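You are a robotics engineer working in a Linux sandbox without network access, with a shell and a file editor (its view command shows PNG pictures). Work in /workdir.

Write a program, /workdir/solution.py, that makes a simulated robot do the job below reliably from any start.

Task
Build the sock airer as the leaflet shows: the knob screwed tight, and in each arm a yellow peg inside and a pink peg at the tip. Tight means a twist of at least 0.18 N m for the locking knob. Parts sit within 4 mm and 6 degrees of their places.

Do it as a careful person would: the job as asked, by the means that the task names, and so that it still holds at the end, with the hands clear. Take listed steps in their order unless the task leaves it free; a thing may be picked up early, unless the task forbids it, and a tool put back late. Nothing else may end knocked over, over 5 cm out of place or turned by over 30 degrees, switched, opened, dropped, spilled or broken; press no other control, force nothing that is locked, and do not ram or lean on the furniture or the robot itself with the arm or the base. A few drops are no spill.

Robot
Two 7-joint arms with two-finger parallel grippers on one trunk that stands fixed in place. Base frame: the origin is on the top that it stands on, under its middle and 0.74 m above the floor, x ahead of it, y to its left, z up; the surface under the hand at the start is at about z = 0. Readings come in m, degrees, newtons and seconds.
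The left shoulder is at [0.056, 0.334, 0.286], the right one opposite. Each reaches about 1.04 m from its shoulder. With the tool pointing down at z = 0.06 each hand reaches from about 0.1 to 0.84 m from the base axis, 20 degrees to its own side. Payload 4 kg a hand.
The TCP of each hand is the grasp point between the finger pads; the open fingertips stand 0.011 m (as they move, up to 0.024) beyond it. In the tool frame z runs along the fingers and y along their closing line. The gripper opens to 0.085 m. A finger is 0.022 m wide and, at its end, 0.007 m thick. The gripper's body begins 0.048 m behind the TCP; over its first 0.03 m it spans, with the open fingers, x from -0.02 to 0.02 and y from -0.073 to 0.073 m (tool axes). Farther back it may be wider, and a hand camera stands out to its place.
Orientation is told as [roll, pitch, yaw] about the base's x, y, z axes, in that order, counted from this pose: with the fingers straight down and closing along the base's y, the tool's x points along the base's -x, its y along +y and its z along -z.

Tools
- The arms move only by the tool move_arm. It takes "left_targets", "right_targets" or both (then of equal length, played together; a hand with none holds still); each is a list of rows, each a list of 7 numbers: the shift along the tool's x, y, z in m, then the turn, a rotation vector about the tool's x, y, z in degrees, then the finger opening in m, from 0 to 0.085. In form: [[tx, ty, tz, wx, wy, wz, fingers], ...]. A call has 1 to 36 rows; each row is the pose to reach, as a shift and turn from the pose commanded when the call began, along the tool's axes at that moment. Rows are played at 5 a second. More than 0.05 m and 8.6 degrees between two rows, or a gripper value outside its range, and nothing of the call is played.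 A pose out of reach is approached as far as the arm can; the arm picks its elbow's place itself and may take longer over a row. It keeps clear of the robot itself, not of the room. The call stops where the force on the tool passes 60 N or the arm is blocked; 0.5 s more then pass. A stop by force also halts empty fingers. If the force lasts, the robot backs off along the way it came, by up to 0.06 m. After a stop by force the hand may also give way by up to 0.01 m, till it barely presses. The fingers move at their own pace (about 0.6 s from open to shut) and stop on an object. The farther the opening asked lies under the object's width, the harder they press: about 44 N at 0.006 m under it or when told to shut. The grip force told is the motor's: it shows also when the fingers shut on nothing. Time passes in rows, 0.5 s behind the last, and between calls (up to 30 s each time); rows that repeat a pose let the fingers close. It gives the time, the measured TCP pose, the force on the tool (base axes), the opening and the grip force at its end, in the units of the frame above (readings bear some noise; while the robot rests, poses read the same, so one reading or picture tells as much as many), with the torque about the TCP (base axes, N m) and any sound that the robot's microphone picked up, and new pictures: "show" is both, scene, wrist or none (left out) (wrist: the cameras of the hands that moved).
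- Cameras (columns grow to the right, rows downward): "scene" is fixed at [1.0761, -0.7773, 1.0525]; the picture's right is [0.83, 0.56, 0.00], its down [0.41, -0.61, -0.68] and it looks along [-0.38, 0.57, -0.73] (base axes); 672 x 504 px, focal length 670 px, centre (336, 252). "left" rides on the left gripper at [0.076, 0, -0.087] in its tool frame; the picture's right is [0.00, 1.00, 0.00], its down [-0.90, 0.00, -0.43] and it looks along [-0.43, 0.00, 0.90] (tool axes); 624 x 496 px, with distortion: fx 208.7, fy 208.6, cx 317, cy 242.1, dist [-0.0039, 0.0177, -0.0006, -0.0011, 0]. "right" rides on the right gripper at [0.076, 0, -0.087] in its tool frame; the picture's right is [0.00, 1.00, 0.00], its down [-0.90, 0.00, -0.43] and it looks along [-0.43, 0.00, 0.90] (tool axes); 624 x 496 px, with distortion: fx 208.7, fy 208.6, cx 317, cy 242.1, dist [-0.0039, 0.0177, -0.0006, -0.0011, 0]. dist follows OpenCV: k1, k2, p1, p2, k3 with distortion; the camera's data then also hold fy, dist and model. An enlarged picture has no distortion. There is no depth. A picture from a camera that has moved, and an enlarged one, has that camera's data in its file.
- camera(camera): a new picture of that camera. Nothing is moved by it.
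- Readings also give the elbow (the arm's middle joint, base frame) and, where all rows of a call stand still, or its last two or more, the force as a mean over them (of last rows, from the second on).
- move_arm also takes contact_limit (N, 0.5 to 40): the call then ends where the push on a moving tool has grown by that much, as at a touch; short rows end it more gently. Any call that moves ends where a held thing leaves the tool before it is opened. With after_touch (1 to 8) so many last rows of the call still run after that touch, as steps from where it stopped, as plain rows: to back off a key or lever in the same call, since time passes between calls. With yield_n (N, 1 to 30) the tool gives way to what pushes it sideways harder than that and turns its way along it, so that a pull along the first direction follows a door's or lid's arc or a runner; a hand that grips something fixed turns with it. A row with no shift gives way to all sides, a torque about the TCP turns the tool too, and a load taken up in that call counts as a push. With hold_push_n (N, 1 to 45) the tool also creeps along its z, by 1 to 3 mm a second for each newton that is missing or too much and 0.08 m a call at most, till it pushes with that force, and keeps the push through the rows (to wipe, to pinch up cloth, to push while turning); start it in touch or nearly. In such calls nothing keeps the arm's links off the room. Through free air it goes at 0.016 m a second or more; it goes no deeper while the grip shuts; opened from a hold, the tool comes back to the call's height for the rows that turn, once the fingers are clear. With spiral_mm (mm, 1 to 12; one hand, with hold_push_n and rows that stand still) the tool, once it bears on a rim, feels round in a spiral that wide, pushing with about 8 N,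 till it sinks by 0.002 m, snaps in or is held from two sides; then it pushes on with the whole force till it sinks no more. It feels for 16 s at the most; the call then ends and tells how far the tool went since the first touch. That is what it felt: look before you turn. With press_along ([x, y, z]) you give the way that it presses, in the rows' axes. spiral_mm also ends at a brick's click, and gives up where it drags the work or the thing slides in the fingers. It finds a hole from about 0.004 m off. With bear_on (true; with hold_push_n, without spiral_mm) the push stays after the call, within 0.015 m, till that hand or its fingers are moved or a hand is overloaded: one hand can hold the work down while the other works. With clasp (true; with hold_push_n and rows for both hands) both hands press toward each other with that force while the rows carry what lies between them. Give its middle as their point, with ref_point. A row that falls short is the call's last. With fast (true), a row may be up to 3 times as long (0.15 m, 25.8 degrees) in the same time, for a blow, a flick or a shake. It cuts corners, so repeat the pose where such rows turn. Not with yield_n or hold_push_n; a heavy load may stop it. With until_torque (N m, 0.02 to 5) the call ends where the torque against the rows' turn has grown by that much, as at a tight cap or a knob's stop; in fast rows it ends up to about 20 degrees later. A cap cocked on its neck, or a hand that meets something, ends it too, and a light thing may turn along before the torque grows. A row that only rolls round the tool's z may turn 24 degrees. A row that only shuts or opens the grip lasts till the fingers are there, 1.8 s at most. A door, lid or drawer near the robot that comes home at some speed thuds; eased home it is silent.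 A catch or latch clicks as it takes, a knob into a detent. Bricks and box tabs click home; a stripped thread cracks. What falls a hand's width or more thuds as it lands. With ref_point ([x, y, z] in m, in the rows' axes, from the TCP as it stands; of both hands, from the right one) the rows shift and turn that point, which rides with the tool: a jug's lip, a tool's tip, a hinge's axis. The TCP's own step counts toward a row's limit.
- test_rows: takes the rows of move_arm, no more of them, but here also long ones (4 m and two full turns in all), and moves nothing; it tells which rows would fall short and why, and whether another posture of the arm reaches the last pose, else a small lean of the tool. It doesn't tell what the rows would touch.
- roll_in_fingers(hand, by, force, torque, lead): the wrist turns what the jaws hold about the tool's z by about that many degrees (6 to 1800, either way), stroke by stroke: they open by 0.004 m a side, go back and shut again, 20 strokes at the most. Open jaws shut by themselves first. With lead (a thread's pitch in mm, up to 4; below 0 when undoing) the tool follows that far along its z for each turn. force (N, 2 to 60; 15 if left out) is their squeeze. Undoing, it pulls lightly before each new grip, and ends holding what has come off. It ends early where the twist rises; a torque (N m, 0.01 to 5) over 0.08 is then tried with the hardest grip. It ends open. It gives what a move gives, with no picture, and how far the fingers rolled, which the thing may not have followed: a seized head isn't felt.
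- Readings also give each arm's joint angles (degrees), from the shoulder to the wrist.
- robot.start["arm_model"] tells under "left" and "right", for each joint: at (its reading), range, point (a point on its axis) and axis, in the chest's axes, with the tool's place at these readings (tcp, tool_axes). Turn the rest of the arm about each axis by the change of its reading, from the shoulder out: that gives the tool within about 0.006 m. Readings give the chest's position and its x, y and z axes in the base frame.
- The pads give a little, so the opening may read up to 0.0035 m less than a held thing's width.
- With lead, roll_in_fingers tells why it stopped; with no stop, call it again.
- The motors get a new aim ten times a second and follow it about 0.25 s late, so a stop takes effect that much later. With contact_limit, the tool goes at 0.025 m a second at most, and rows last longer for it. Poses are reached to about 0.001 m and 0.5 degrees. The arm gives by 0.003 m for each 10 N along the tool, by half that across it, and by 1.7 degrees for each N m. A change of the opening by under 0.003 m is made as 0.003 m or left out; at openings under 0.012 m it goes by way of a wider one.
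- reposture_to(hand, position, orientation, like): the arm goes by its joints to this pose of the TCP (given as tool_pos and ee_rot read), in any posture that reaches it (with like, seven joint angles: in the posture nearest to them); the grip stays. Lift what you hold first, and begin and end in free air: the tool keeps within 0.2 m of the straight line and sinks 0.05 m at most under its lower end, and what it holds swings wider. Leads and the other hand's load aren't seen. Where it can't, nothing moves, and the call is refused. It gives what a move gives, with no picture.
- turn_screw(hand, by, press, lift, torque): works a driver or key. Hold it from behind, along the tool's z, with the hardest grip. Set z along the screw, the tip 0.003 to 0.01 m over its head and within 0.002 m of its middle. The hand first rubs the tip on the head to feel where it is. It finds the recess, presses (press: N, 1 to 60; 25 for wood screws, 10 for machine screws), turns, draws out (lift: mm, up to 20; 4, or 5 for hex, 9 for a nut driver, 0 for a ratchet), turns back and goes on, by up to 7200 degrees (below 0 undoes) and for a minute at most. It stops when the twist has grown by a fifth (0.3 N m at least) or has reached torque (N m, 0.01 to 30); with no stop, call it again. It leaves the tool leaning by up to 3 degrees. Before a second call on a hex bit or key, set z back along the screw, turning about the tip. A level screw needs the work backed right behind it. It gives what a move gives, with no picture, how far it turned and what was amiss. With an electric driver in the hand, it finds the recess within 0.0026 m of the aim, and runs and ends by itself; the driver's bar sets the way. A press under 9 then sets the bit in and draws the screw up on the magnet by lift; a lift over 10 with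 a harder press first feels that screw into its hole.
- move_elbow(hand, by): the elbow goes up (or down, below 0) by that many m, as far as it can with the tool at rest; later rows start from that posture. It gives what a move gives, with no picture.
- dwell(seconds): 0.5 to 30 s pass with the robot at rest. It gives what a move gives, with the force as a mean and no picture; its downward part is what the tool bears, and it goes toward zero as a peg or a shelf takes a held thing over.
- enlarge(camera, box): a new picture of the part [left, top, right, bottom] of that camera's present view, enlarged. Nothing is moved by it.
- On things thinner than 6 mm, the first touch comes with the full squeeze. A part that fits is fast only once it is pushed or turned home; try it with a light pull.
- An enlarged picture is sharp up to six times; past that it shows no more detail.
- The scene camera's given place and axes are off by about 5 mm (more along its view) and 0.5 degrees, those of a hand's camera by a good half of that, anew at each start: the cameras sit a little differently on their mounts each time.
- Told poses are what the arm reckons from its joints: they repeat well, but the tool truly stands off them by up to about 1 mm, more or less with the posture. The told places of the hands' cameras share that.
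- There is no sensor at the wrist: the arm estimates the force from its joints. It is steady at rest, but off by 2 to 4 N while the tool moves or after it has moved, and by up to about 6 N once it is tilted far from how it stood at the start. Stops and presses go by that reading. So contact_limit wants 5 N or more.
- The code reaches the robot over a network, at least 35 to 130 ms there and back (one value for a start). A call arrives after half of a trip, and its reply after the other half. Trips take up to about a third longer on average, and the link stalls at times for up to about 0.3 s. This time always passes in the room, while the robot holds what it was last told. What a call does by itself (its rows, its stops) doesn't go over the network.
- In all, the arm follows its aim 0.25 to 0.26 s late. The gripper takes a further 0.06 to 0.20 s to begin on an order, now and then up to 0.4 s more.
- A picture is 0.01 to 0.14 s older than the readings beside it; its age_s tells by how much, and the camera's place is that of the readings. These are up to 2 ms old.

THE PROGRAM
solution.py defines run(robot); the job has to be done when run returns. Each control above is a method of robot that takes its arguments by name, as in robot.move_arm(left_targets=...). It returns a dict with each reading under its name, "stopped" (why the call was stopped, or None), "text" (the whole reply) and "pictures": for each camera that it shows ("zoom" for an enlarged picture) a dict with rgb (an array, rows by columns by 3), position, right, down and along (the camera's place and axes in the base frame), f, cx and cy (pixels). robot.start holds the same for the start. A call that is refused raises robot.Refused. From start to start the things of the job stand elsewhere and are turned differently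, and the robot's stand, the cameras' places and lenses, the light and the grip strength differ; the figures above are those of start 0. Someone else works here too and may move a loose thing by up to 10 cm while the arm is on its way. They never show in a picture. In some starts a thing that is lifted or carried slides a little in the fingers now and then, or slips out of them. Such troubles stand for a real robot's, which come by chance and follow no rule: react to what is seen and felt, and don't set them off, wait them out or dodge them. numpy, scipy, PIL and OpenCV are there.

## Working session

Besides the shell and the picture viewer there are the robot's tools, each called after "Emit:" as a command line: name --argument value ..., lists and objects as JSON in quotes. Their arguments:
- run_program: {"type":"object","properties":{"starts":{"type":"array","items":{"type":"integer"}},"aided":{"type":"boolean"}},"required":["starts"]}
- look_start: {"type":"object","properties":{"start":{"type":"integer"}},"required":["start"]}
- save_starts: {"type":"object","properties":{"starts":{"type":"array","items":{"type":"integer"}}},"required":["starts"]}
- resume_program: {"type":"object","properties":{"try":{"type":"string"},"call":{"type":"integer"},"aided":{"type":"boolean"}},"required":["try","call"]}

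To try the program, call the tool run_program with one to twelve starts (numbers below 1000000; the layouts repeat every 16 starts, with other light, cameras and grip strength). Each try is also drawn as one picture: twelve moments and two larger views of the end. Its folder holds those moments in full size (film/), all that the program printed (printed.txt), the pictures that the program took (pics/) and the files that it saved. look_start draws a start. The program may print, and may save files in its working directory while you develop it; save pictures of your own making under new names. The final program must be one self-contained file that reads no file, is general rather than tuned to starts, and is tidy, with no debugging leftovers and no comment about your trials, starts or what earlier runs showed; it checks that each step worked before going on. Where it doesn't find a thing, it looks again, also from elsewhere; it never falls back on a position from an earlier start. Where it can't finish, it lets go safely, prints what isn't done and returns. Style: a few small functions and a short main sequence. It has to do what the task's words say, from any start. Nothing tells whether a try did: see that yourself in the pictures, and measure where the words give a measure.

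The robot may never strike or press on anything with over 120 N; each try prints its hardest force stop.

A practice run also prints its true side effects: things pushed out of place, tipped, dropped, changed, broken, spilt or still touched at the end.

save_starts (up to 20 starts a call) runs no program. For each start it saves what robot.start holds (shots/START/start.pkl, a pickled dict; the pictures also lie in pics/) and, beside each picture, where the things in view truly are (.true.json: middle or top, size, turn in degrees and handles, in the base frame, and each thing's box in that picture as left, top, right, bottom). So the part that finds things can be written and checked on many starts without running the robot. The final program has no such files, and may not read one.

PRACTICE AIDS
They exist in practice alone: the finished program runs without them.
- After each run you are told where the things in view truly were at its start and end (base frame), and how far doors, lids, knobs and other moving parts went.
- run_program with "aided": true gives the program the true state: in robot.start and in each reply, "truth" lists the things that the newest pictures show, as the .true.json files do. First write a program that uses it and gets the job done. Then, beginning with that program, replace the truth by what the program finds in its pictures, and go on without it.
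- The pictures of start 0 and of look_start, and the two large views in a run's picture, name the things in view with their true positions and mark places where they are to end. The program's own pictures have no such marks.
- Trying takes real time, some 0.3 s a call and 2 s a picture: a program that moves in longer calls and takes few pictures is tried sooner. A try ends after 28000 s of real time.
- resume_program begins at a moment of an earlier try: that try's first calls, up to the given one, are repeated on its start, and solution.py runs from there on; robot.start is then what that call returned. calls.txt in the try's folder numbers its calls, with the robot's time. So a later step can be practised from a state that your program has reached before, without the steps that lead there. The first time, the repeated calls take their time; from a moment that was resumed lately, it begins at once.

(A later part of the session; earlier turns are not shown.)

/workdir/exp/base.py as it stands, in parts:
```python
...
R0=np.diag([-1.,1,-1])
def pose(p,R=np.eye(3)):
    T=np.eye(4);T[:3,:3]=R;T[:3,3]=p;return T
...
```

```bash
cd /workdir; ls runs/003*; cut -c1-600 runs/003*/printed.txt
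```

```text
calls.txt
film
film.png
log.pkl
pics
printed.txt
solution.py
move right [ 0.476 -0.126  0.21 ] err [-0.6  0.2  0.6] [ 0.1  0.2 -0.2] q [4.2, 30.2, -33.7, 90.3, 17.9, 65.2, 138.2] F [0.0, -1.0, 1.5] op 0.0851 None t 1.0 0.7
snap stand0 1246.4 (497, 624, 3) 0.7
snap standw0 600.0 (497, 624, 3) 0.6
move right [ 0.491 -0.101  0.21 ] err [ 0.6 -0.4  0. ] [-0.2 -0.1  0.3] q [16.0, 30.4, -18.7, 86.1, 10.4, 65.1, 83.1] F [-0.2, -1.1, 1.6] op 0.0851 None t 3.3 1.5
snap stand-60 1246.4 (497, 624, 3) 0.6
move right [ 0.519 -0.101  0.21 ] err [ 0.1  0.1 -1.1] [ 0.  -0.1  0.2] q [23.8, 32.4, -4.2, 80.7, 2.5, 67.1, 31.5] F [-0.1, -1.5, 1.1] op 0.0851 None t 5.5 1.5
snap stand-120 1240.2 (497, 624, 3) 0.7
snap standw-120 594.8 (497, 624, 3) 0.6
move right [ 0.534 -0.126  0.21 ] err [-0.1  0.2  0.7] [ 0.3 -0.1 -0.1] q [30.0, 32.4, 11.7, 80.6, -7.1, 67.7, -17.4] F [0.5, -1.2, 1.5] op 0.0851 None t 7.8 1.6
snap stand-180 1246.4 (497, 624, 3) 0.6
move right [ 0.519 -0.151  0.21 ] err [0.1 0.5 0. ] [ 0.3  0.1 -0.1] q [37.8, 30.6, 26.2, 86.3, -14.2, 66.1, -69.0] F [-0.2, -0.8, 0.2] op 0.0851 None t 10.0 1.6
snap stand-240 1246.4 (497, 624, 3) 0.6
move right [ 0.52 -0.3   0.25] err [ 0.7 -0.7  0.5] [-0.1 -0.2 -0.3] q [13.2, 23.7, 14.2, 87.5, -5.9, 69.8, 2.2] F [-1.2, -1.9, 2.4] op 0.0851 None t 12.2 1.7
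move right [ 0.588 -0.37   0.097] err [ 0.3 -0.7 -0.3] [ 0.2 -0.3  0.3] q [3.3, 42.4, 13.4, 85.8, -11.4, 53.5, 13.3] F [-1.0, -0.5, 1.5] op 0.0851 None t 13.8 1.4
snap arm-180 704.2 (497, 624, 3) 0.8
move right [ 0.591 -0.373  0.097] err [-1.1 -0.   0.4] [-0.6 -0.3 -0. ] q [-11.3, 42.6, -11.3, 85.8, 10.0, 52.0, 86.9] F [0.7, 1.1, 1.3] op 0.0851 None t 16.8 2.3
snap arm-90 707.3 (497, 624, 3) 0.7
move right [ 0.594 -0.37   0.097] err [ 0.   0.2 -0.5] [-0.3  0.4 -0.1] q [-23.4, 48.1, -34.3, 83.1, 29.2, 58.2, 162.5] F [0.6, -2.0, 1.4] op 0.0851 None t 19.9 2.3
snap arm0 707.7 (497, 624, 3) 0.9
snap tray 208.7 (496, 624, 3) 0.9
move right [ 0.52 -0.3   0.2 ] err [-0.4  1.   0.5] [ 0.3 -0.4  0.1] q [-21.8, 31.9, -40.0, 92.2, 22.7, 63.8, 155.8] F [0.9, -0.1, 2.5] op 0.0851 None t 21.4 1.0
move right [ 0.536 -0.254  0.149] err [ 0.3 -0.1 -1.3] [0.1 0.6 0.2] q [-13.1, 38.4, -36.0, 91.2, 24.9, 59.3, 149.7] F [-0.2, -2.0, 0.5] op 0.0851 None t 22.3 0.8
snap side0 923.3 (497, 624, 3) 0.7
move right [ 0.502 -0.231  0.131] err [-0.3 -0.6  0.1] [-0.1  0.2  0. ] q [3.4, 31.6, -13.0, 100.1, 8.7, 49.1, 69.7] F [0.3, -2.5, 1.6] op 0.0851 None t 25.4 2.1
snap side-90 956.9 (497, 624, 3) 0.6
move right [ 0.468 -0.254  0.149] err [ 0.2  0.5 -0. ] [ 0.2  0.3 -0.2] q [17.5, 25.0, 9.9, 106.8, -5.7, 48.4, -4.6] F [0.6, 0.2, 1.4] op 0.0851 None t 28.4 2.1
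snap side-180 923.3 (497, 624, 3) 0.7
move right [ 0.45 -0.35  0.25] err [0.7 0.2 0.4] [-0.  -0.4 -0.3] q [-8.5, 14.9, -7.3, 100.2, 2.5, 65.0, 90.7] F [1.6, -0.8, 1.2] op 0.0851 None t 31.4 2.3
move left [0.51  0.119 0.122] err [-0.3 -0.5 -0.6] [0. 0. 0.] q [-6.0, 49.7, -56.3, 90.4, 44.6, 64.6, 118.9] F [-0.3, -0.1, 0.1] op 0.0851 None t 33.3 1.6
snap hub0 1112.6 (497, 624, 3) 0.7
move left [0.449 0.114 0.105] err [-0.3  1.2  1.1] [-0.1 -0.3 -0.1] q [1.9, 40.1, -42.1, 102.3, 34.1, 51.2, 60.3] F [0.0, -0.4, 0.2] op 0.0851 None t 35.5 1.7
snap hub60 1189.3 (497, 624, 3) 0.6
move left [0.455 0.114 0.105] err [ 0.4 -1.1 -0.6] [-0.3  0.4  0.1] q [10.9, 36.2, -26.0, 101.8, 20.3, 46.4, 13.4] F [0.0, -0.8, 1.0] op 0.0851 None t 37.8 1.7
snap hub120 1183.5 (497, 624, 3) 0.8
move left [0.588 0.357 0.093] err [0.3 1.1 0.5] [-0.1  0.  -0. ] q [-18.3, 45.4, -26.3, 85.4, 22.7, 54.7, 45.5] F [0.1, -0.3, 0.7] op 0.0851 None t 39.8 1.6
snap peg120 1112.1 (497, 624, 3) 0.5
snap w120 208.7 (496, 624, 3) 0.7
move left [0.572 0.357 0.093] err [ 0.1 -0.6  0. ] [-0.1 -0.2 -0. ] q [-26.1, 47.8, -40.7, 88.8, 35.5, 56.9, 94.8] F [-0.8, 0.5, 0.4] op 0.0851 None t 42.1 1.6
snap peg60 1121.8 (497, 624, 3) 0.6
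snap w60 208.7 (496, 624, 3) 0.6
move left [0.565 0.37  0.093] err [-0.4  0.6  0.6] [-0.1 -0.3  0.2] q [-34.9, 53.1, -55.5, 90.3, 48.0, 62.6, 147.1] F [-0.4, -0.5, 0.9] op 0.0851 None t 44.4 1.7
snap peg0 1121.8 (497, 624, 3) 0.7
snap w0 208.7 (496, 624, 3) 0.6
move left [0.5  0.35 0.15] err [ 0.  -0.4  0.2] [ 0.   0.  -0.1] q [-39.7, 43.0, -61.2, 99.9, 42.0, 63.3, 144.5] F [0.0, -0.2, 0.6] op 0.0851 None t 45.5 0.7
move left [0.5  0.35 0.15] err [ 0.3  0.  -0.2] [ 0.   0.3 -0.2] q [-39.4, 43.2, -61.0, 99.5, 41.9, 63.6, 144.4] F [-0.7, -0.3, 0.9] op 0.0851 None t 47.0 1.1
snap f0.085 208.7 (496, 624, 3) 0.6
snap fs0.085 2123.5 (504, 672, 3) 0.5
move left [0.5  0.35 0.15] err [0. 0. 0.] [-0.1 -0.  -0. ] q [-39.4, 43.2, -61.0, 99.5, 41.9, 63.6, 144.4] F [-0.6, -0.4, 0.9] op 0.0505 None t 49.1 1.4
snap f0.05 208.7 (496, 624, 3) 0.6
snap fs0.05 2123.5 (504, 672, 3) 0.5
move left [0.5  0.35 0.15] err [0. 0. 0.] [ 0.1 -0.   0. ] q [-39.4, 43.2, -61.0, 99.6, 41.9, 63.6, 144.4] F [-0.7, -0.4, 0.9] op 0.0304 None t 51.0 1.2
snap f0.03 208.7 (496, 624, 3) 0.7
snap fs0.03 2123.5 (504, 672, 3) 0.4
move left [0.5  0.35 0.15] err [0. 0. 0.] [ 0. -0.  0.] q [-39.4, 43.2, -61.0, 99.5, 41.9, 63.6, 144.4] F [-0.6, -0.3, 0.9] op 0.0125 None t 52.9 1.2
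snap f0.012 208.7 (496, 624, 3) 0.6
snap fs0.012 2123.5 (504, 672, 3) 0.4
move left [0.5  0.35 0.15] err [0. 0. 0.] [-0.1 -0.  -0. ] q [-39.4, 43.2, -61.0, 99.6, 41.9, 63.6, 144.4] F [-0.7, -0.3, 0.7] op 0.0 None t 55.0 1.5
snap f0.0 208.7 (496, 624, 3) 0.6
snap fs0.0 2123.5 (504, 672, 3) 0.4
{'stopped': None, 'text': "left hand would fall short: row 1 (row 1: the arm would meet the robot's body; short by 0.22 m and 0.0 degrees; no clear posture reaches the last pose from here)", 'left hand would fall short': "row 1 (row 1: the arm would meet the robot's body; short by 0.22 m and 0.0 degrees; no clear posture reaches the last pose from here)", 'pictures': {}}
{'stopped': None, 'text': 'left hand would fall short: row 1, 2 (row 1: joint 6, 7 at its end (1 is at the shoulder); short by 0.001 m and 30.0 degrees; another posture of the arm reaches the last pose)', 'left hand would fall short': 'row 1, 2 (row 1: joint 6, 7 at its end (1 is at the shoulder); short by 0.001 m and 30.0 degrees; another posture of the arm reaches the last pose)', 'pictures': {}}
```

```bash
cd /workdir; cat > showlog.py <<'E'
import sys,pickle,cv2,numpy as np
# showlog.py log.pkl out cols scale tags...
L={e['tag']:e for e in pickle.load(open(sys.argv[1],'rb'))}
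out,cols,sc=sys.argv[2],int(sys.argv[3]),float(sys.argv[4])
ims=[]
for t in sys.argv[5:]:
    im=L[t]['pic']['rgb'][:,:,::-1].copy(); im=cv2.resize(im,None,fx=sc,fy=sc,interpolation=cv2.INTER_AREA if sc<1 else cv2.INTER_CUBIC)
    cv2.putText(im,t,(4,14),0,0.5,(0,0,255),1); ims.append(im)
H=max(i.shape[0] for i in ims);W=max(i.shape[1] for i in ims)
rows=(len(ims)+cols-1)//cols
M=np.zeros((rows*H,cols*W,3),np.uint8)
for k,i in enumerate(ims): M[k//cols*H:k//cols*H+i.shape[0],k%cols*W:k%cols*W+i.shape[1]]=i
cv2.imwrite(out,M)
E
python3 showlog.py runs/003_start12/log.pkl tmp/a.png 3 1 stand0 stand-120 standw0 arm-180 arm-90 arm0 side0 side-90 side-180
python3 showlog.py runs/003_start12/log.pkl tmp/b.png 3 1 hub0 hub60 hub120 peg120 peg60 peg0 w0 f0.012 fs0.012
```

```text
(no output)
```

View /workdir/tmp/a.png

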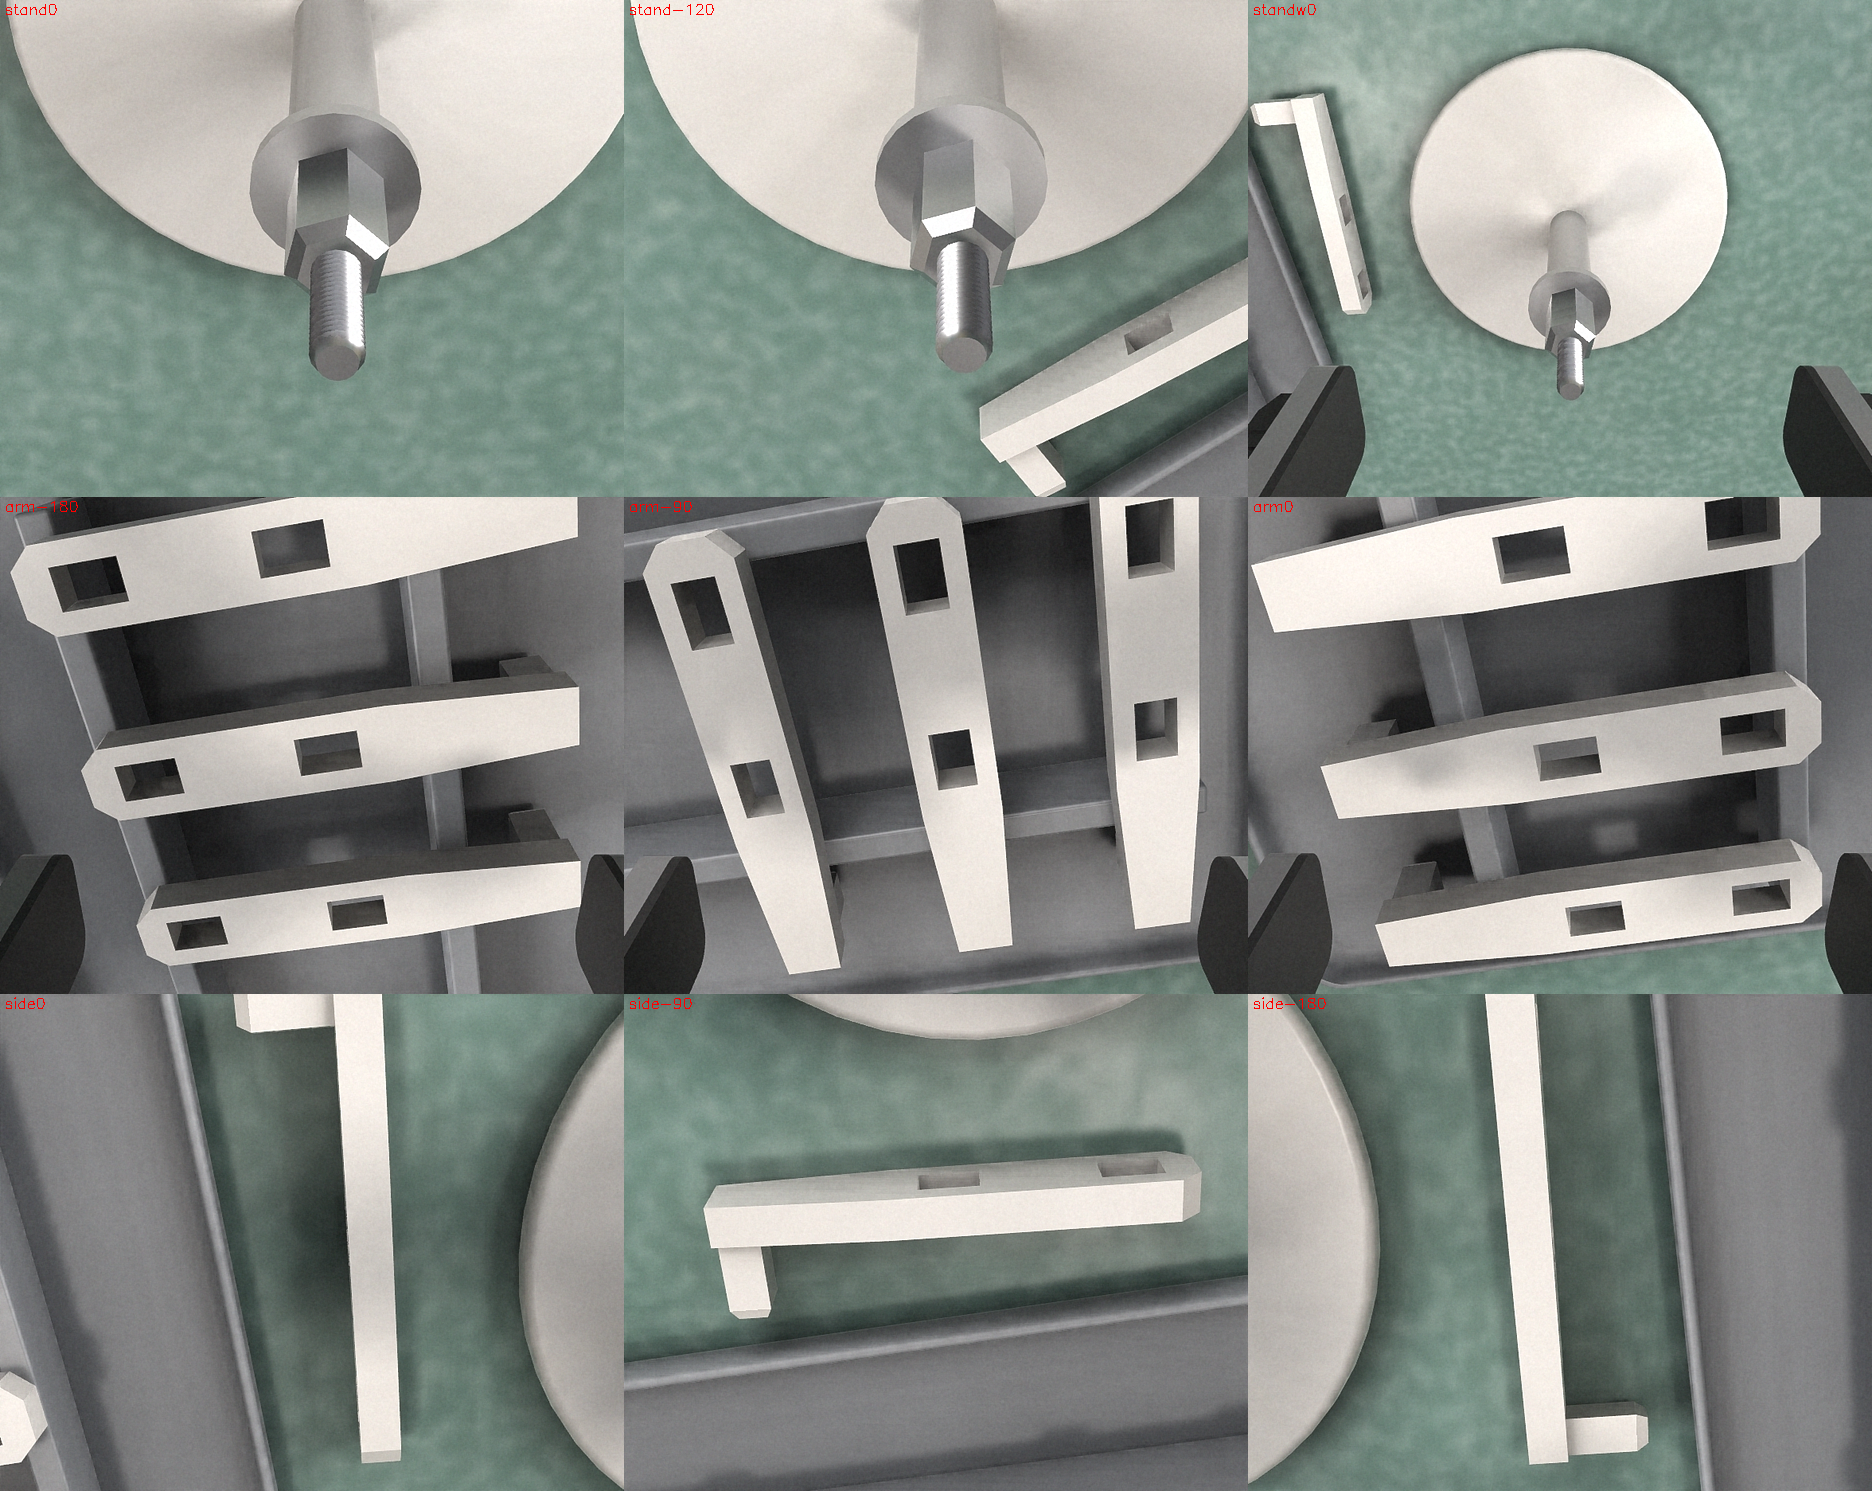

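View /workdir/tmp/b.png

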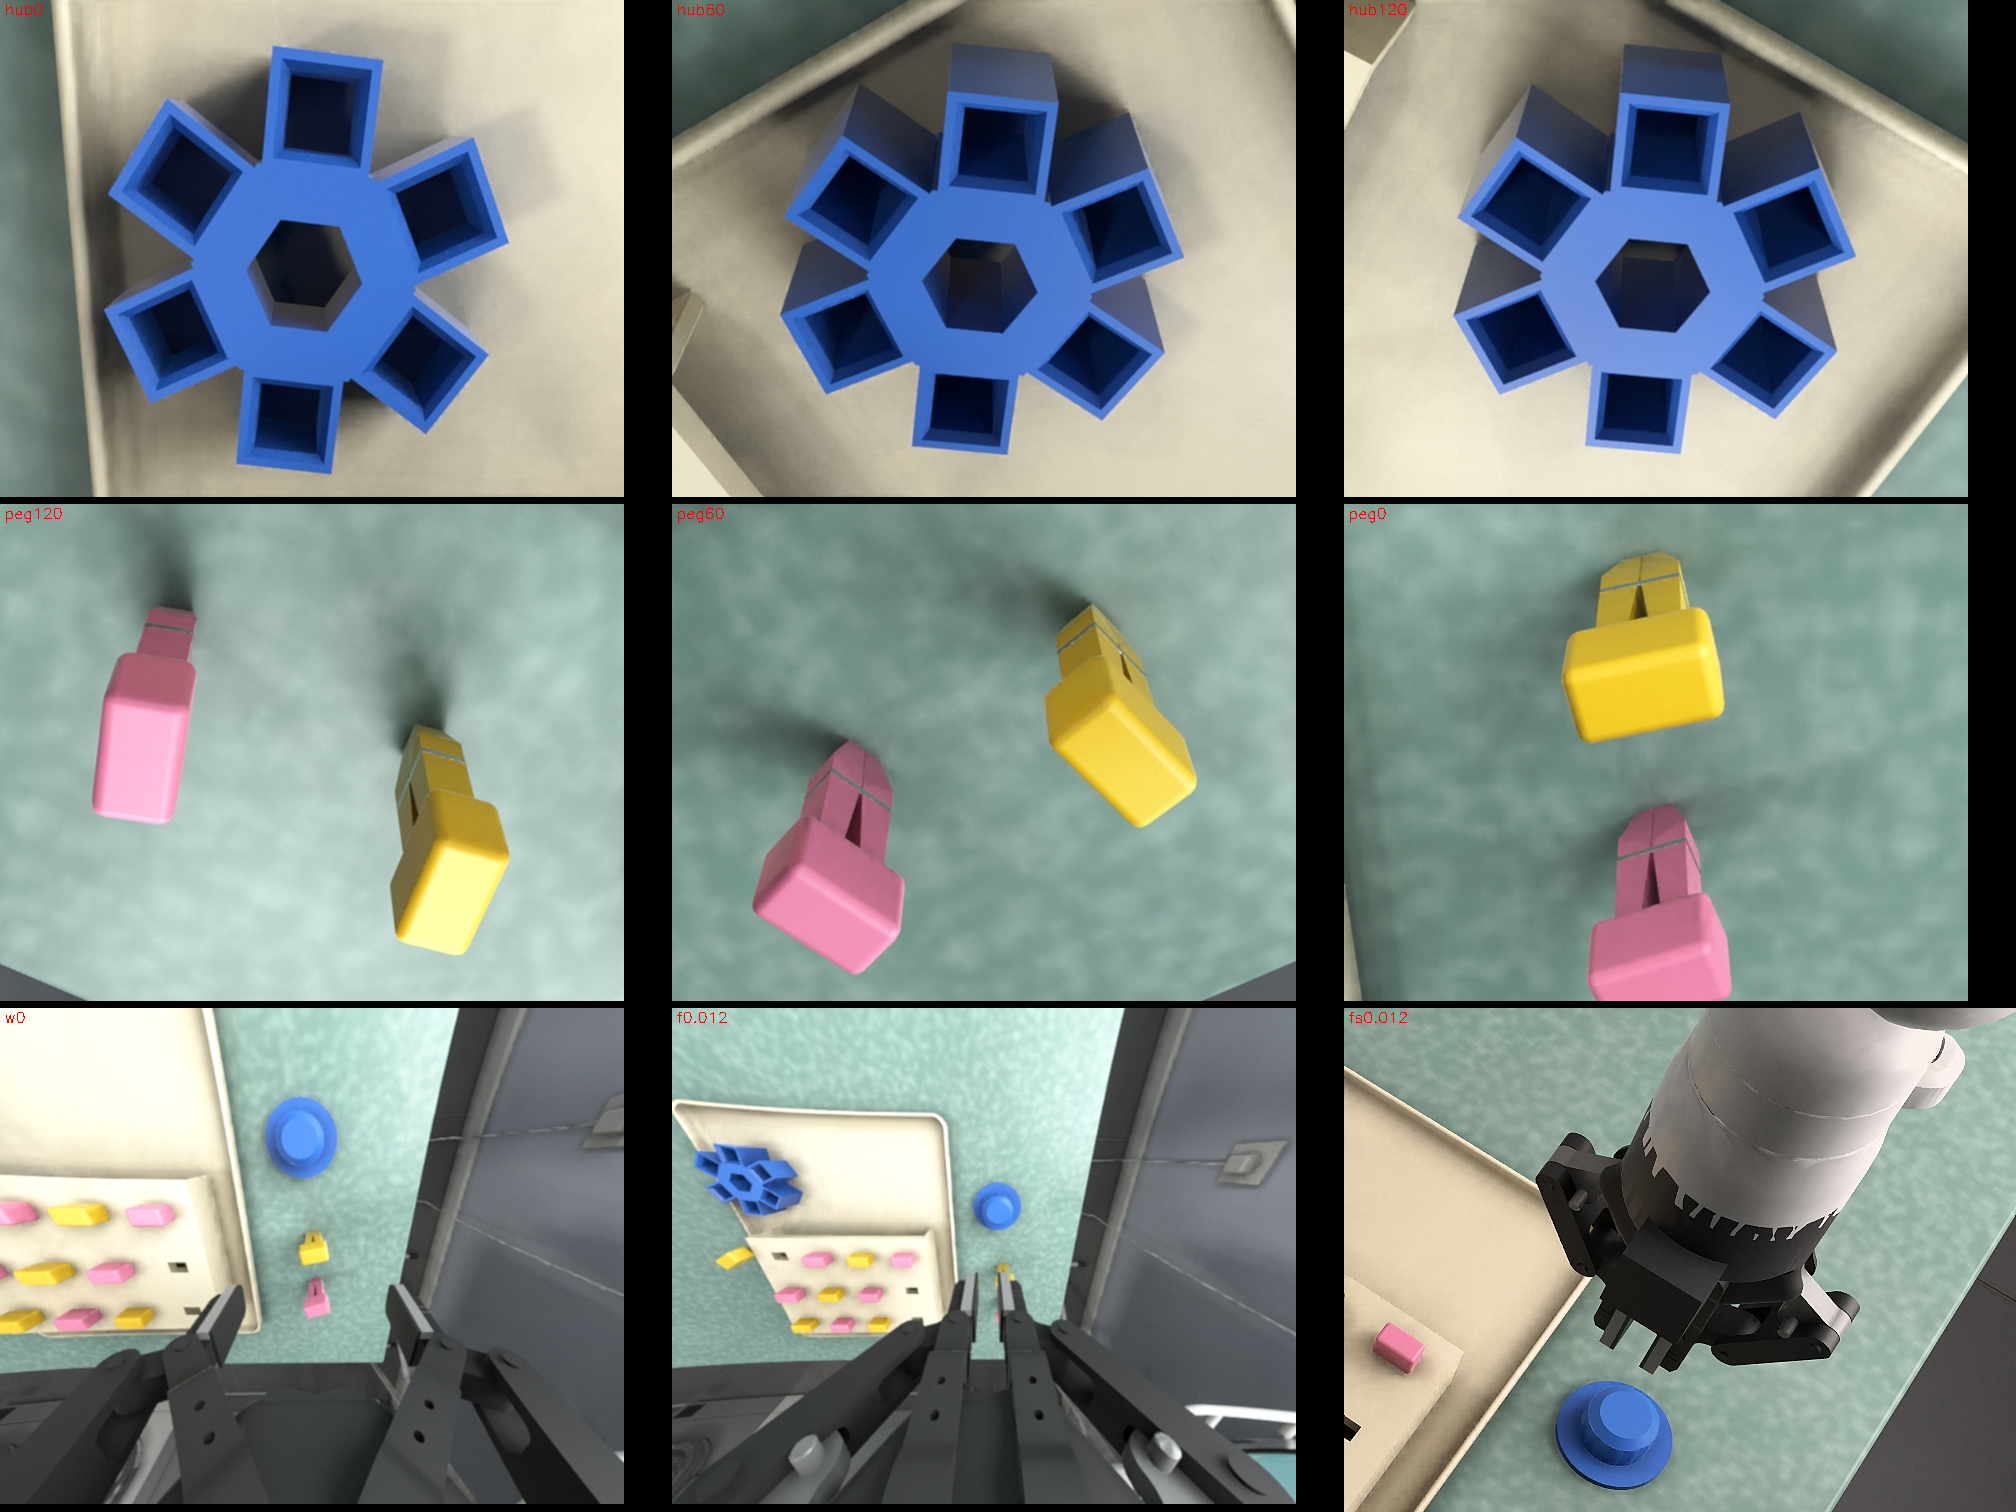

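```bash
cd /workdir; cat > tmp/ik1.py <<'E'
import sys; sys.path.insert(0,'exp')
from base import *
np.set_printoptions(precision=4,suppress=True,linewidth=160)
L=pickle.load(open('runs/003_start12/log.pkl','rb'))
st=pickle.load(open('shots/12/start.pkl','rb'))
def fk(h,q):
    m=st['arm_model'][h]; T=pose(st['chest position'],np.array(st['chest axes']).T); ax=[];pt=[]
    for i in range(7):
        a=np.array(m['axis'][i]);a/=np.linalg.norm(a);p=np.array(m['point'][i])
        ax.append(T[:3,:3]@a);pt.append(T[:3,:3]@p+T[:3,3])
        R=Rot.from_rotvec(a*np.radians(q[i]-m['at'][i])).as_matrix(); T=T@pose(p-R@p,R)
    T=T@pose(m['tcp'],np.array(m['tool_axes']).T)
    ax=np.array(ax);pt=np.array(pt)
    return T,np.vstack([np.cross(ax,T[:3,3]-pt).T,ax.T]),pt
def TT(s,h): return pose(s[h+'_tool_pos'],Rot.from_euler('xyz',s[h+'_ee_rot'],degrees=True).as_matrix()@R0)
prev={h:st for h in('left','right')}
for e in L:
    h=e['cam']
    if h=='scene':continue
    s=e['st'];T=TT(s,h);q=np.array(s[h+'_joint angles'])
    F,_,_=fk(h,q)
    p=e['pic'];C=pose(p['position'],np.c_[p['right'],p['down'],p['along']])
    M=np.linalg.inv(T)@C
    q0=np.array(prev[h][h+'_joint angles']);T0=TT(prev[h],h);prev[h]=s
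    w=Rot.from_matrix(T0[:3,:3].T@T[:3,:3]).as_rotvec()
    for k in np.linspace(0,1,40):
        G=pose(T0[:3,3]*(1-k)+T[:3,3]*k,T0[:3,:3]@Rot.from_rotvec(w*k).as_matrix())
        for it in range(2):
            A,J,_=fk(h,q0); er=np.r_[G[:3,3]-A[:3,3],Rot.from_matrix(G[:3,:3]@A[:3,:3].T).as_rotvec()]
            q0=q0+np.degrees(np.linalg.pinv(J)@er)
    print(e['tag'],'fkerr',np.round((F[:3,3]-T[:3,3])*1e3,1),'mount',M[:3,3],Rot.from_matrix(M[:3,:3]).as_euler('zxy',degrees=True).round(2),'dq',np.round(q0-q,0))
for h in('left','right'):
    print(fk(h,np.zeros(7))[0]);print(fk(h,np.zeros(7))[2],fk(h,np.zeros(7))[1][3:].T)
print([ (e['pic']['position'],e['pic']['along']) for e in L if e['tag'] in('f0.05','f0.03','f0.012')])
E
python3 tmp/ik1.py
```

```text
stand0 fkerr [-0.3 -0.3 -0. ] mount [ 0.0768  0.0001 -0.0862] [ 90.     0.02 -25.6 ] dq [ 0. -0.  0. -0. -0. -0.  0.]
standw0 fkerr [-0.3 -0.3 -0. ] mount [ 0.0767  0.0001 -0.0858] [ 90.01   0.01 -25.66] dq [ 0.  0. -0. -0.  0.  0.  0.]
stand-60 fkerr [-0.7 -0.1 -0.6] mount [ 0.0765  0.0002 -0.086 ] [ 89.94  -0.06 -25.52] dq [ 0. -0.  1. -0. -0. -0.  0.]
stand-120 fkerr [-0.2 -0.6  0.3] mount [ 0.0765  0.0001 -0.0863] [ 89.93  -0.08 -25.45] dq [ 0.  0.  1. -0. -0. -0.  0.]
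standw-120 fkerr [-0.2 -0.6  0.3] mount [ 0.0765  0.0001 -0.0863] [ 89.9   -0.1  -25.45] dq [ 0.  0.  0. -0.  0. -0. -0.]
stand-180 fkerr [-0.4 -0.4  0.1] mount [ 0.0765  0.0002 -0.0865] [ 90.    -0.01 -25.4 ] dq [-1.  0. -1. -0.  1. -0. -1.]
stand-240 fkerr [-0.3  0.2 -0.2] mount [ 0.076  -0.0003 -0.0866] [ 89.91   0.01 -25.44] dq [ 0.  0.  1. -0. -0.  0.  0.]
arm-180 fkerr [-0.3  0.4  0.1] mount [ 0.0761 -0.0003 -0.0865] [ 90.02  -0.04 -25.45] dq [-3. -0. -4. -0.  3. -0. -3.]
arm-90 fkerr [-0.1 -0.  -0.4] mount [ 0.0763  0.0003 -0.0866] [ 90.02  -0.02 -25.45] dq [ 1. -0.  1.  0. -1. -0.  1.]
arm0 fkerr [ 0.1 -0.  -0.1] mount [ 0.076   0.0004 -0.0863] [ 89.86   0.02 -25.64] dq [-0.  0. -0. -0.  0.  0. -0.]
tray fkerr [ 0.1 -0.  -0.1] mount [ 0.0758  0.0009 -0.0862] [ 89.83   0.02 -25.67] dq [ 0.  0.  0. -0. -0.  0. -0.]
side0 fkerr [-0.1  0.8 -0.2] mount [ 0.0765  0.0004 -0.0862] [ 89.99  -0.09 -25.52] dq [-0.  0. -1.  0.  1.  0. -0.]
side-90 fkerr [-0.2  0.   0.3] mount [ 0.0765 -0.0001 -0.0865] [ 89.95  -0.09 -25.49] dq [ 1. -0.  1. -0. -1. -0.  1.]
side-180 fkerr [-0.2 -0.9 -0.1] mount [ 0.0765 -0.0003 -0.0865] [ 89.98  -0.04 -25.46] dq [ 1. -0.  1.  0. -0. -0.  0.]
hub0 fkerr [-0.3 -0.1  0.4] mount [ 0.0763 -0.0003 -0.0857] [ 89.92  -0.   -25.61] dq [-0.  0. -1. -0.  1.  0. -0.]
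hub60 fkerr [-0.2 -0.5 -0.1] mount [ 0.0767 -0.0006 -0.0856] [ 89.95   0.05 -25.56] dq [ 0. -0.  1.  0. -1. -0.  1.]
hub120 fkerr [ 0.6  0.3 -0.1] mount [ 0.0766  0.0001 -0.0858] [ 89.99   0.06 -25.41] dq [-0.  0. -1. -0.  0.  0. -0.]
peg120 fkerr [-0.4  0.3 -0.4] mount [ 0.0761 -0.0003 -0.0855] [ 89.87   0.06 -25.52] dq [ 0. -0.  0.  0. -0. -0.  0.]
w120 fkerr [-0.4  0.3 -0.4] mount [ 0.0761 -0.     -0.0855] [ 89.85   0.08 -25.53] dq [ 0. -0. -0. -0. -0. -0.  0.]
peg60 fkerr [-0.6 -0.5 -0.4] mount [ 0.0766 -0.0003 -0.0859] [ 89.89   0.04 -25.56] dq [-0.  0. -1. -0.  0.  0. -0.]
w60 fkerr [-0.6 -0.5 -0.4] mount [ 0.0766 -0.0003 -0.0859] [ 89.86   0.02 -25.55] dq [-0.  0. -0. -0. -0.  0.  0.]
peg0 fkerr [-0.1 -0.4  0. ] mount [ 0.0763 -0.0004 -0.0855] [ 89.93  -0.01 -25.53] dq [ 0. -0.  1. -0. -0. -0.  0.]
w0 fkerr [-0.1 -0.4  0. ] mount [ 0.0763 -0.0005 -0.0855] [ 89.9   -0.03 -25.52] dq [ 0.  0.  0. -0.  0.  0.  0.]
f0.085 fkerr [ 0.2 -0.5 -0.1] mount [ 0.0764 -0.0007 -0.0856] [ 90.    -0.05 -25.58] dq [-0.  0. -0. -0.  0.  0. -0.]
f0.05 fkerr [ 0.2 -0.5 -0.1] mount [ 0.0764 -0.0006 -0.0856] [ 89.96   0.03 -25.59] dq [ 0. -0.  0. -0.  0.  0.  0.]
f0.03 fkerr [-0.6 -0.6 -0.5] mount [ 0.0764 -0.0007 -0.0855] [ 90.01  -0.05 -25.58] dq [-0.  0. -0. -0. -0.  0.  0.]
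f0.012 fkerr [ 0.2 -0.5 -0.1] mount [ 0.0764 -0.0007 -0.0855] [ 90.01  -0.05 -25.58] dq [-0.  0. -0. -0. -0.  0.  0.]
f0.0 fkerr [-0.6 -0.6 -0.5] mount [ 0.0764 -0.0006 -0.0855] [ 89.96   0.04 -25.58] dq [ 0. -0.  0. -0.  0.  0.  0.]
[[-1.     -0.      0.0002  0.0601]
 [ 0.     -1.     -0.      0.3285]
 [ 0.0002 -0.      1.      1.3305]
 [ 0.      0.      0.      1.    ]]
[[0.0599 0.3299 0.1575]
 [0.0599 0.3353 0.2858]
 [0.0599 0.3417 0.4962]
 [0.06   0.3353 0.7066]
 [0.06   0.3289 0.9151]
 [0.06   0.3286 1.021 ]
 [0.0601 0.3285 1.1884]] [[ 0.      0.     -1.    ]
 [-0.0001  1.      0.    ]
 [ 0.0001 -0.      1.    ]
 [-0.      1.      0.    ]
 [ 0.0002 -0.      1.    ]
 [-0.      1.      0.0001]
 [ 0.0002 -0.      1.    ]]
[[-1.      0.0001  0.0002  0.06  ]
 [-0.0001 -1.     -0.     -0.3288]
 [ 0.0002 -0.      1.      1.3304]
 [ 0.      0.      0.      1.    ]]
[[ 0.0599 -0.3301  0.1575]
 [ 0.0599 -0.3355  0.2858]
 [ 0.0599 -0.3418  0.4962]
 [ 0.0599 -0.3355  0.7065]
 [ 0.0599 -0.3291  0.915 ]
 [ 0.0599 -0.3289  1.0209]
 [ 0.06   -0.3288  1.1884]] [[ 0.      0.      1.    ]
 [ 0.      1.      0.    ]
 [-0.0001  0.     -1.    ]
 [-0.      1.      0.    ]
 [-0.0001  0.     -1.    ]
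 [-0.0001  1.     -0.0001]
 [-0.0002  0.     -1.    ]]
[(array([0.4244, 0.3485, 0.236 ]), array([ 0.4272,  0.0032, -0.9042])), (array([0.4244, 0.3485, 0.2359]), array([ 0.4271,  0.0031, -0.9042])), (array([0.4244, 0.3485, 0.2359]), array([ 0.4271,  0.0031, -0.9042]))]
```

```bash
cd /workdir; cat > tmp/meas.py <<'E'
import sys; sys.path.insert(0,'exp')
from base import *
np.set_printoptions(precision=1,suppress=True,linewidth=160)
L={e['tag']:e['pic'] for e in pickle.load(open('runs/003_start12/log.pkl','rb'))}
def ray(t,u,v):
    p=L[t];return p['position'],np.c_[p['right'],p['down'],p['along']]@[(u-p['cx'])/p['f'],(v-p['cy'])/p['f'],1]
def on(t,u,v,z):
    c,d=ray(t,u,v);return c+d*(z-c[2])/d[2]
def loc(t,pts,z,c,yaw):
    R=Rot.from_euler('z',yaw,degrees=True).as_matrix()
    print(t);print(np.array([R.T@(on(t,u,v,z)-c)*1e3 for u,v in pts])[:,:2].tolist().__repr__() if 0 else np.array([R.T@(on(t,u,v,z)-c)*1e3 for u,v in pts])[:,:2].T)
c=on('hub0',304,276,.03);print(c*1e3)
loc('hub0',[(273,46),(383,60),(369,176),(265,164),(285,57),(372,67),(361,167),(277,157),(293,76),(358,83),(282,220),(340,226),(361,284),(330,330),(270,324),(247,266),(257,163)],.03,c,-126+60*5)
c=on('arm-180',330,255,.038);print(c*1e3)
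loc('arm-180',[(579,190),(579,248),(385,209),(384,285),(98,250),(82,274),(92,306),(117,323),(115,269),(177,261),(183,293),(124,303),(294,245),(357,235),(362,269),(302,279)],.038,c,99)
c=on('side-90',300,220,.019)
loc('side-90',[(80,214),(87,253),(559,186),(558,228),(576,177),(574,218)],.018,c,4)
loc('side-90',[(94,254),(144,252),(105,316),(147,315),(112,324),(142,323)],.0145,c,4)
# heights on the post
c0=np.array([0.505,-0.126])
def h(t,u,v):
    c,d=ray(t,u,v); s=(c0-c[:2])@d[:2]/(d[:2]@d[:2]); return (c+s*d)[2]*1e3, s/L[t]['f']*1e3
for n,u,v in(('collar',335,186),('hexsh',336,258),('top',338,362)): print(n,h('stand0',u,v))
print(h('standw0',320,225))
E
python3 tmp/meas.py; python3 showlog.py runs/003_start12/log.pkl tmp/a.png 2 1.5 stand-60 stand-180
```

```text
[454.5 117.4  30. ]
hub0
[[30.  30.  14.9 14.9 28.9 28.9 16.  16.  26.6 26.7  7.5  7.6 -0.2 -7.5 -7.6  0.5 14.9]
 [ 7.5 -8.  -8.   7.3  5.7 -6.6 -6.7  5.6  4.3 -4.9  4.1 -4.6 -8.8 -4.8  4.5  8.7  8.4]]
[ 593.9 -373.8   38. ]
arm-180
[[-56.1 -56.1 -13.7 -11.2  52.   57.5  57.7  53.2  49.5  34.9  35.6  50.    7.7  -6.8  -6.7   7.4]
 [ -6.9   7.3  -9.3   9.7  -9.7  -4.4   4.3   9.8  -4.4  -4.1   4.3   4.7  -3.8  -4.    4.7   5.1]]
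side-90
[[-49.6 -49.7  58.3  58.5  62.   62.1]
 [  4.5  -5.3   3.8  -6.5   5.7  -4.3]]
side-90
[[-49.1 -37.3 -49.2 -39.  -47.8 -40.5]
 [ -7.2  -7.5 -23.9 -24.3 -26.2 -26.4]]
collar (np.float64(102.08607724225618), np.float64(0.17768089877533372))
hexsh (np.float64(126.25738514657046), np.float64(0.16016513861809592))
top (np.float64(153.81258457626183), np.float64(0.1401956224790463))
(np.float64(18.428024143568422), np.float64(0.49431305256691915))
```

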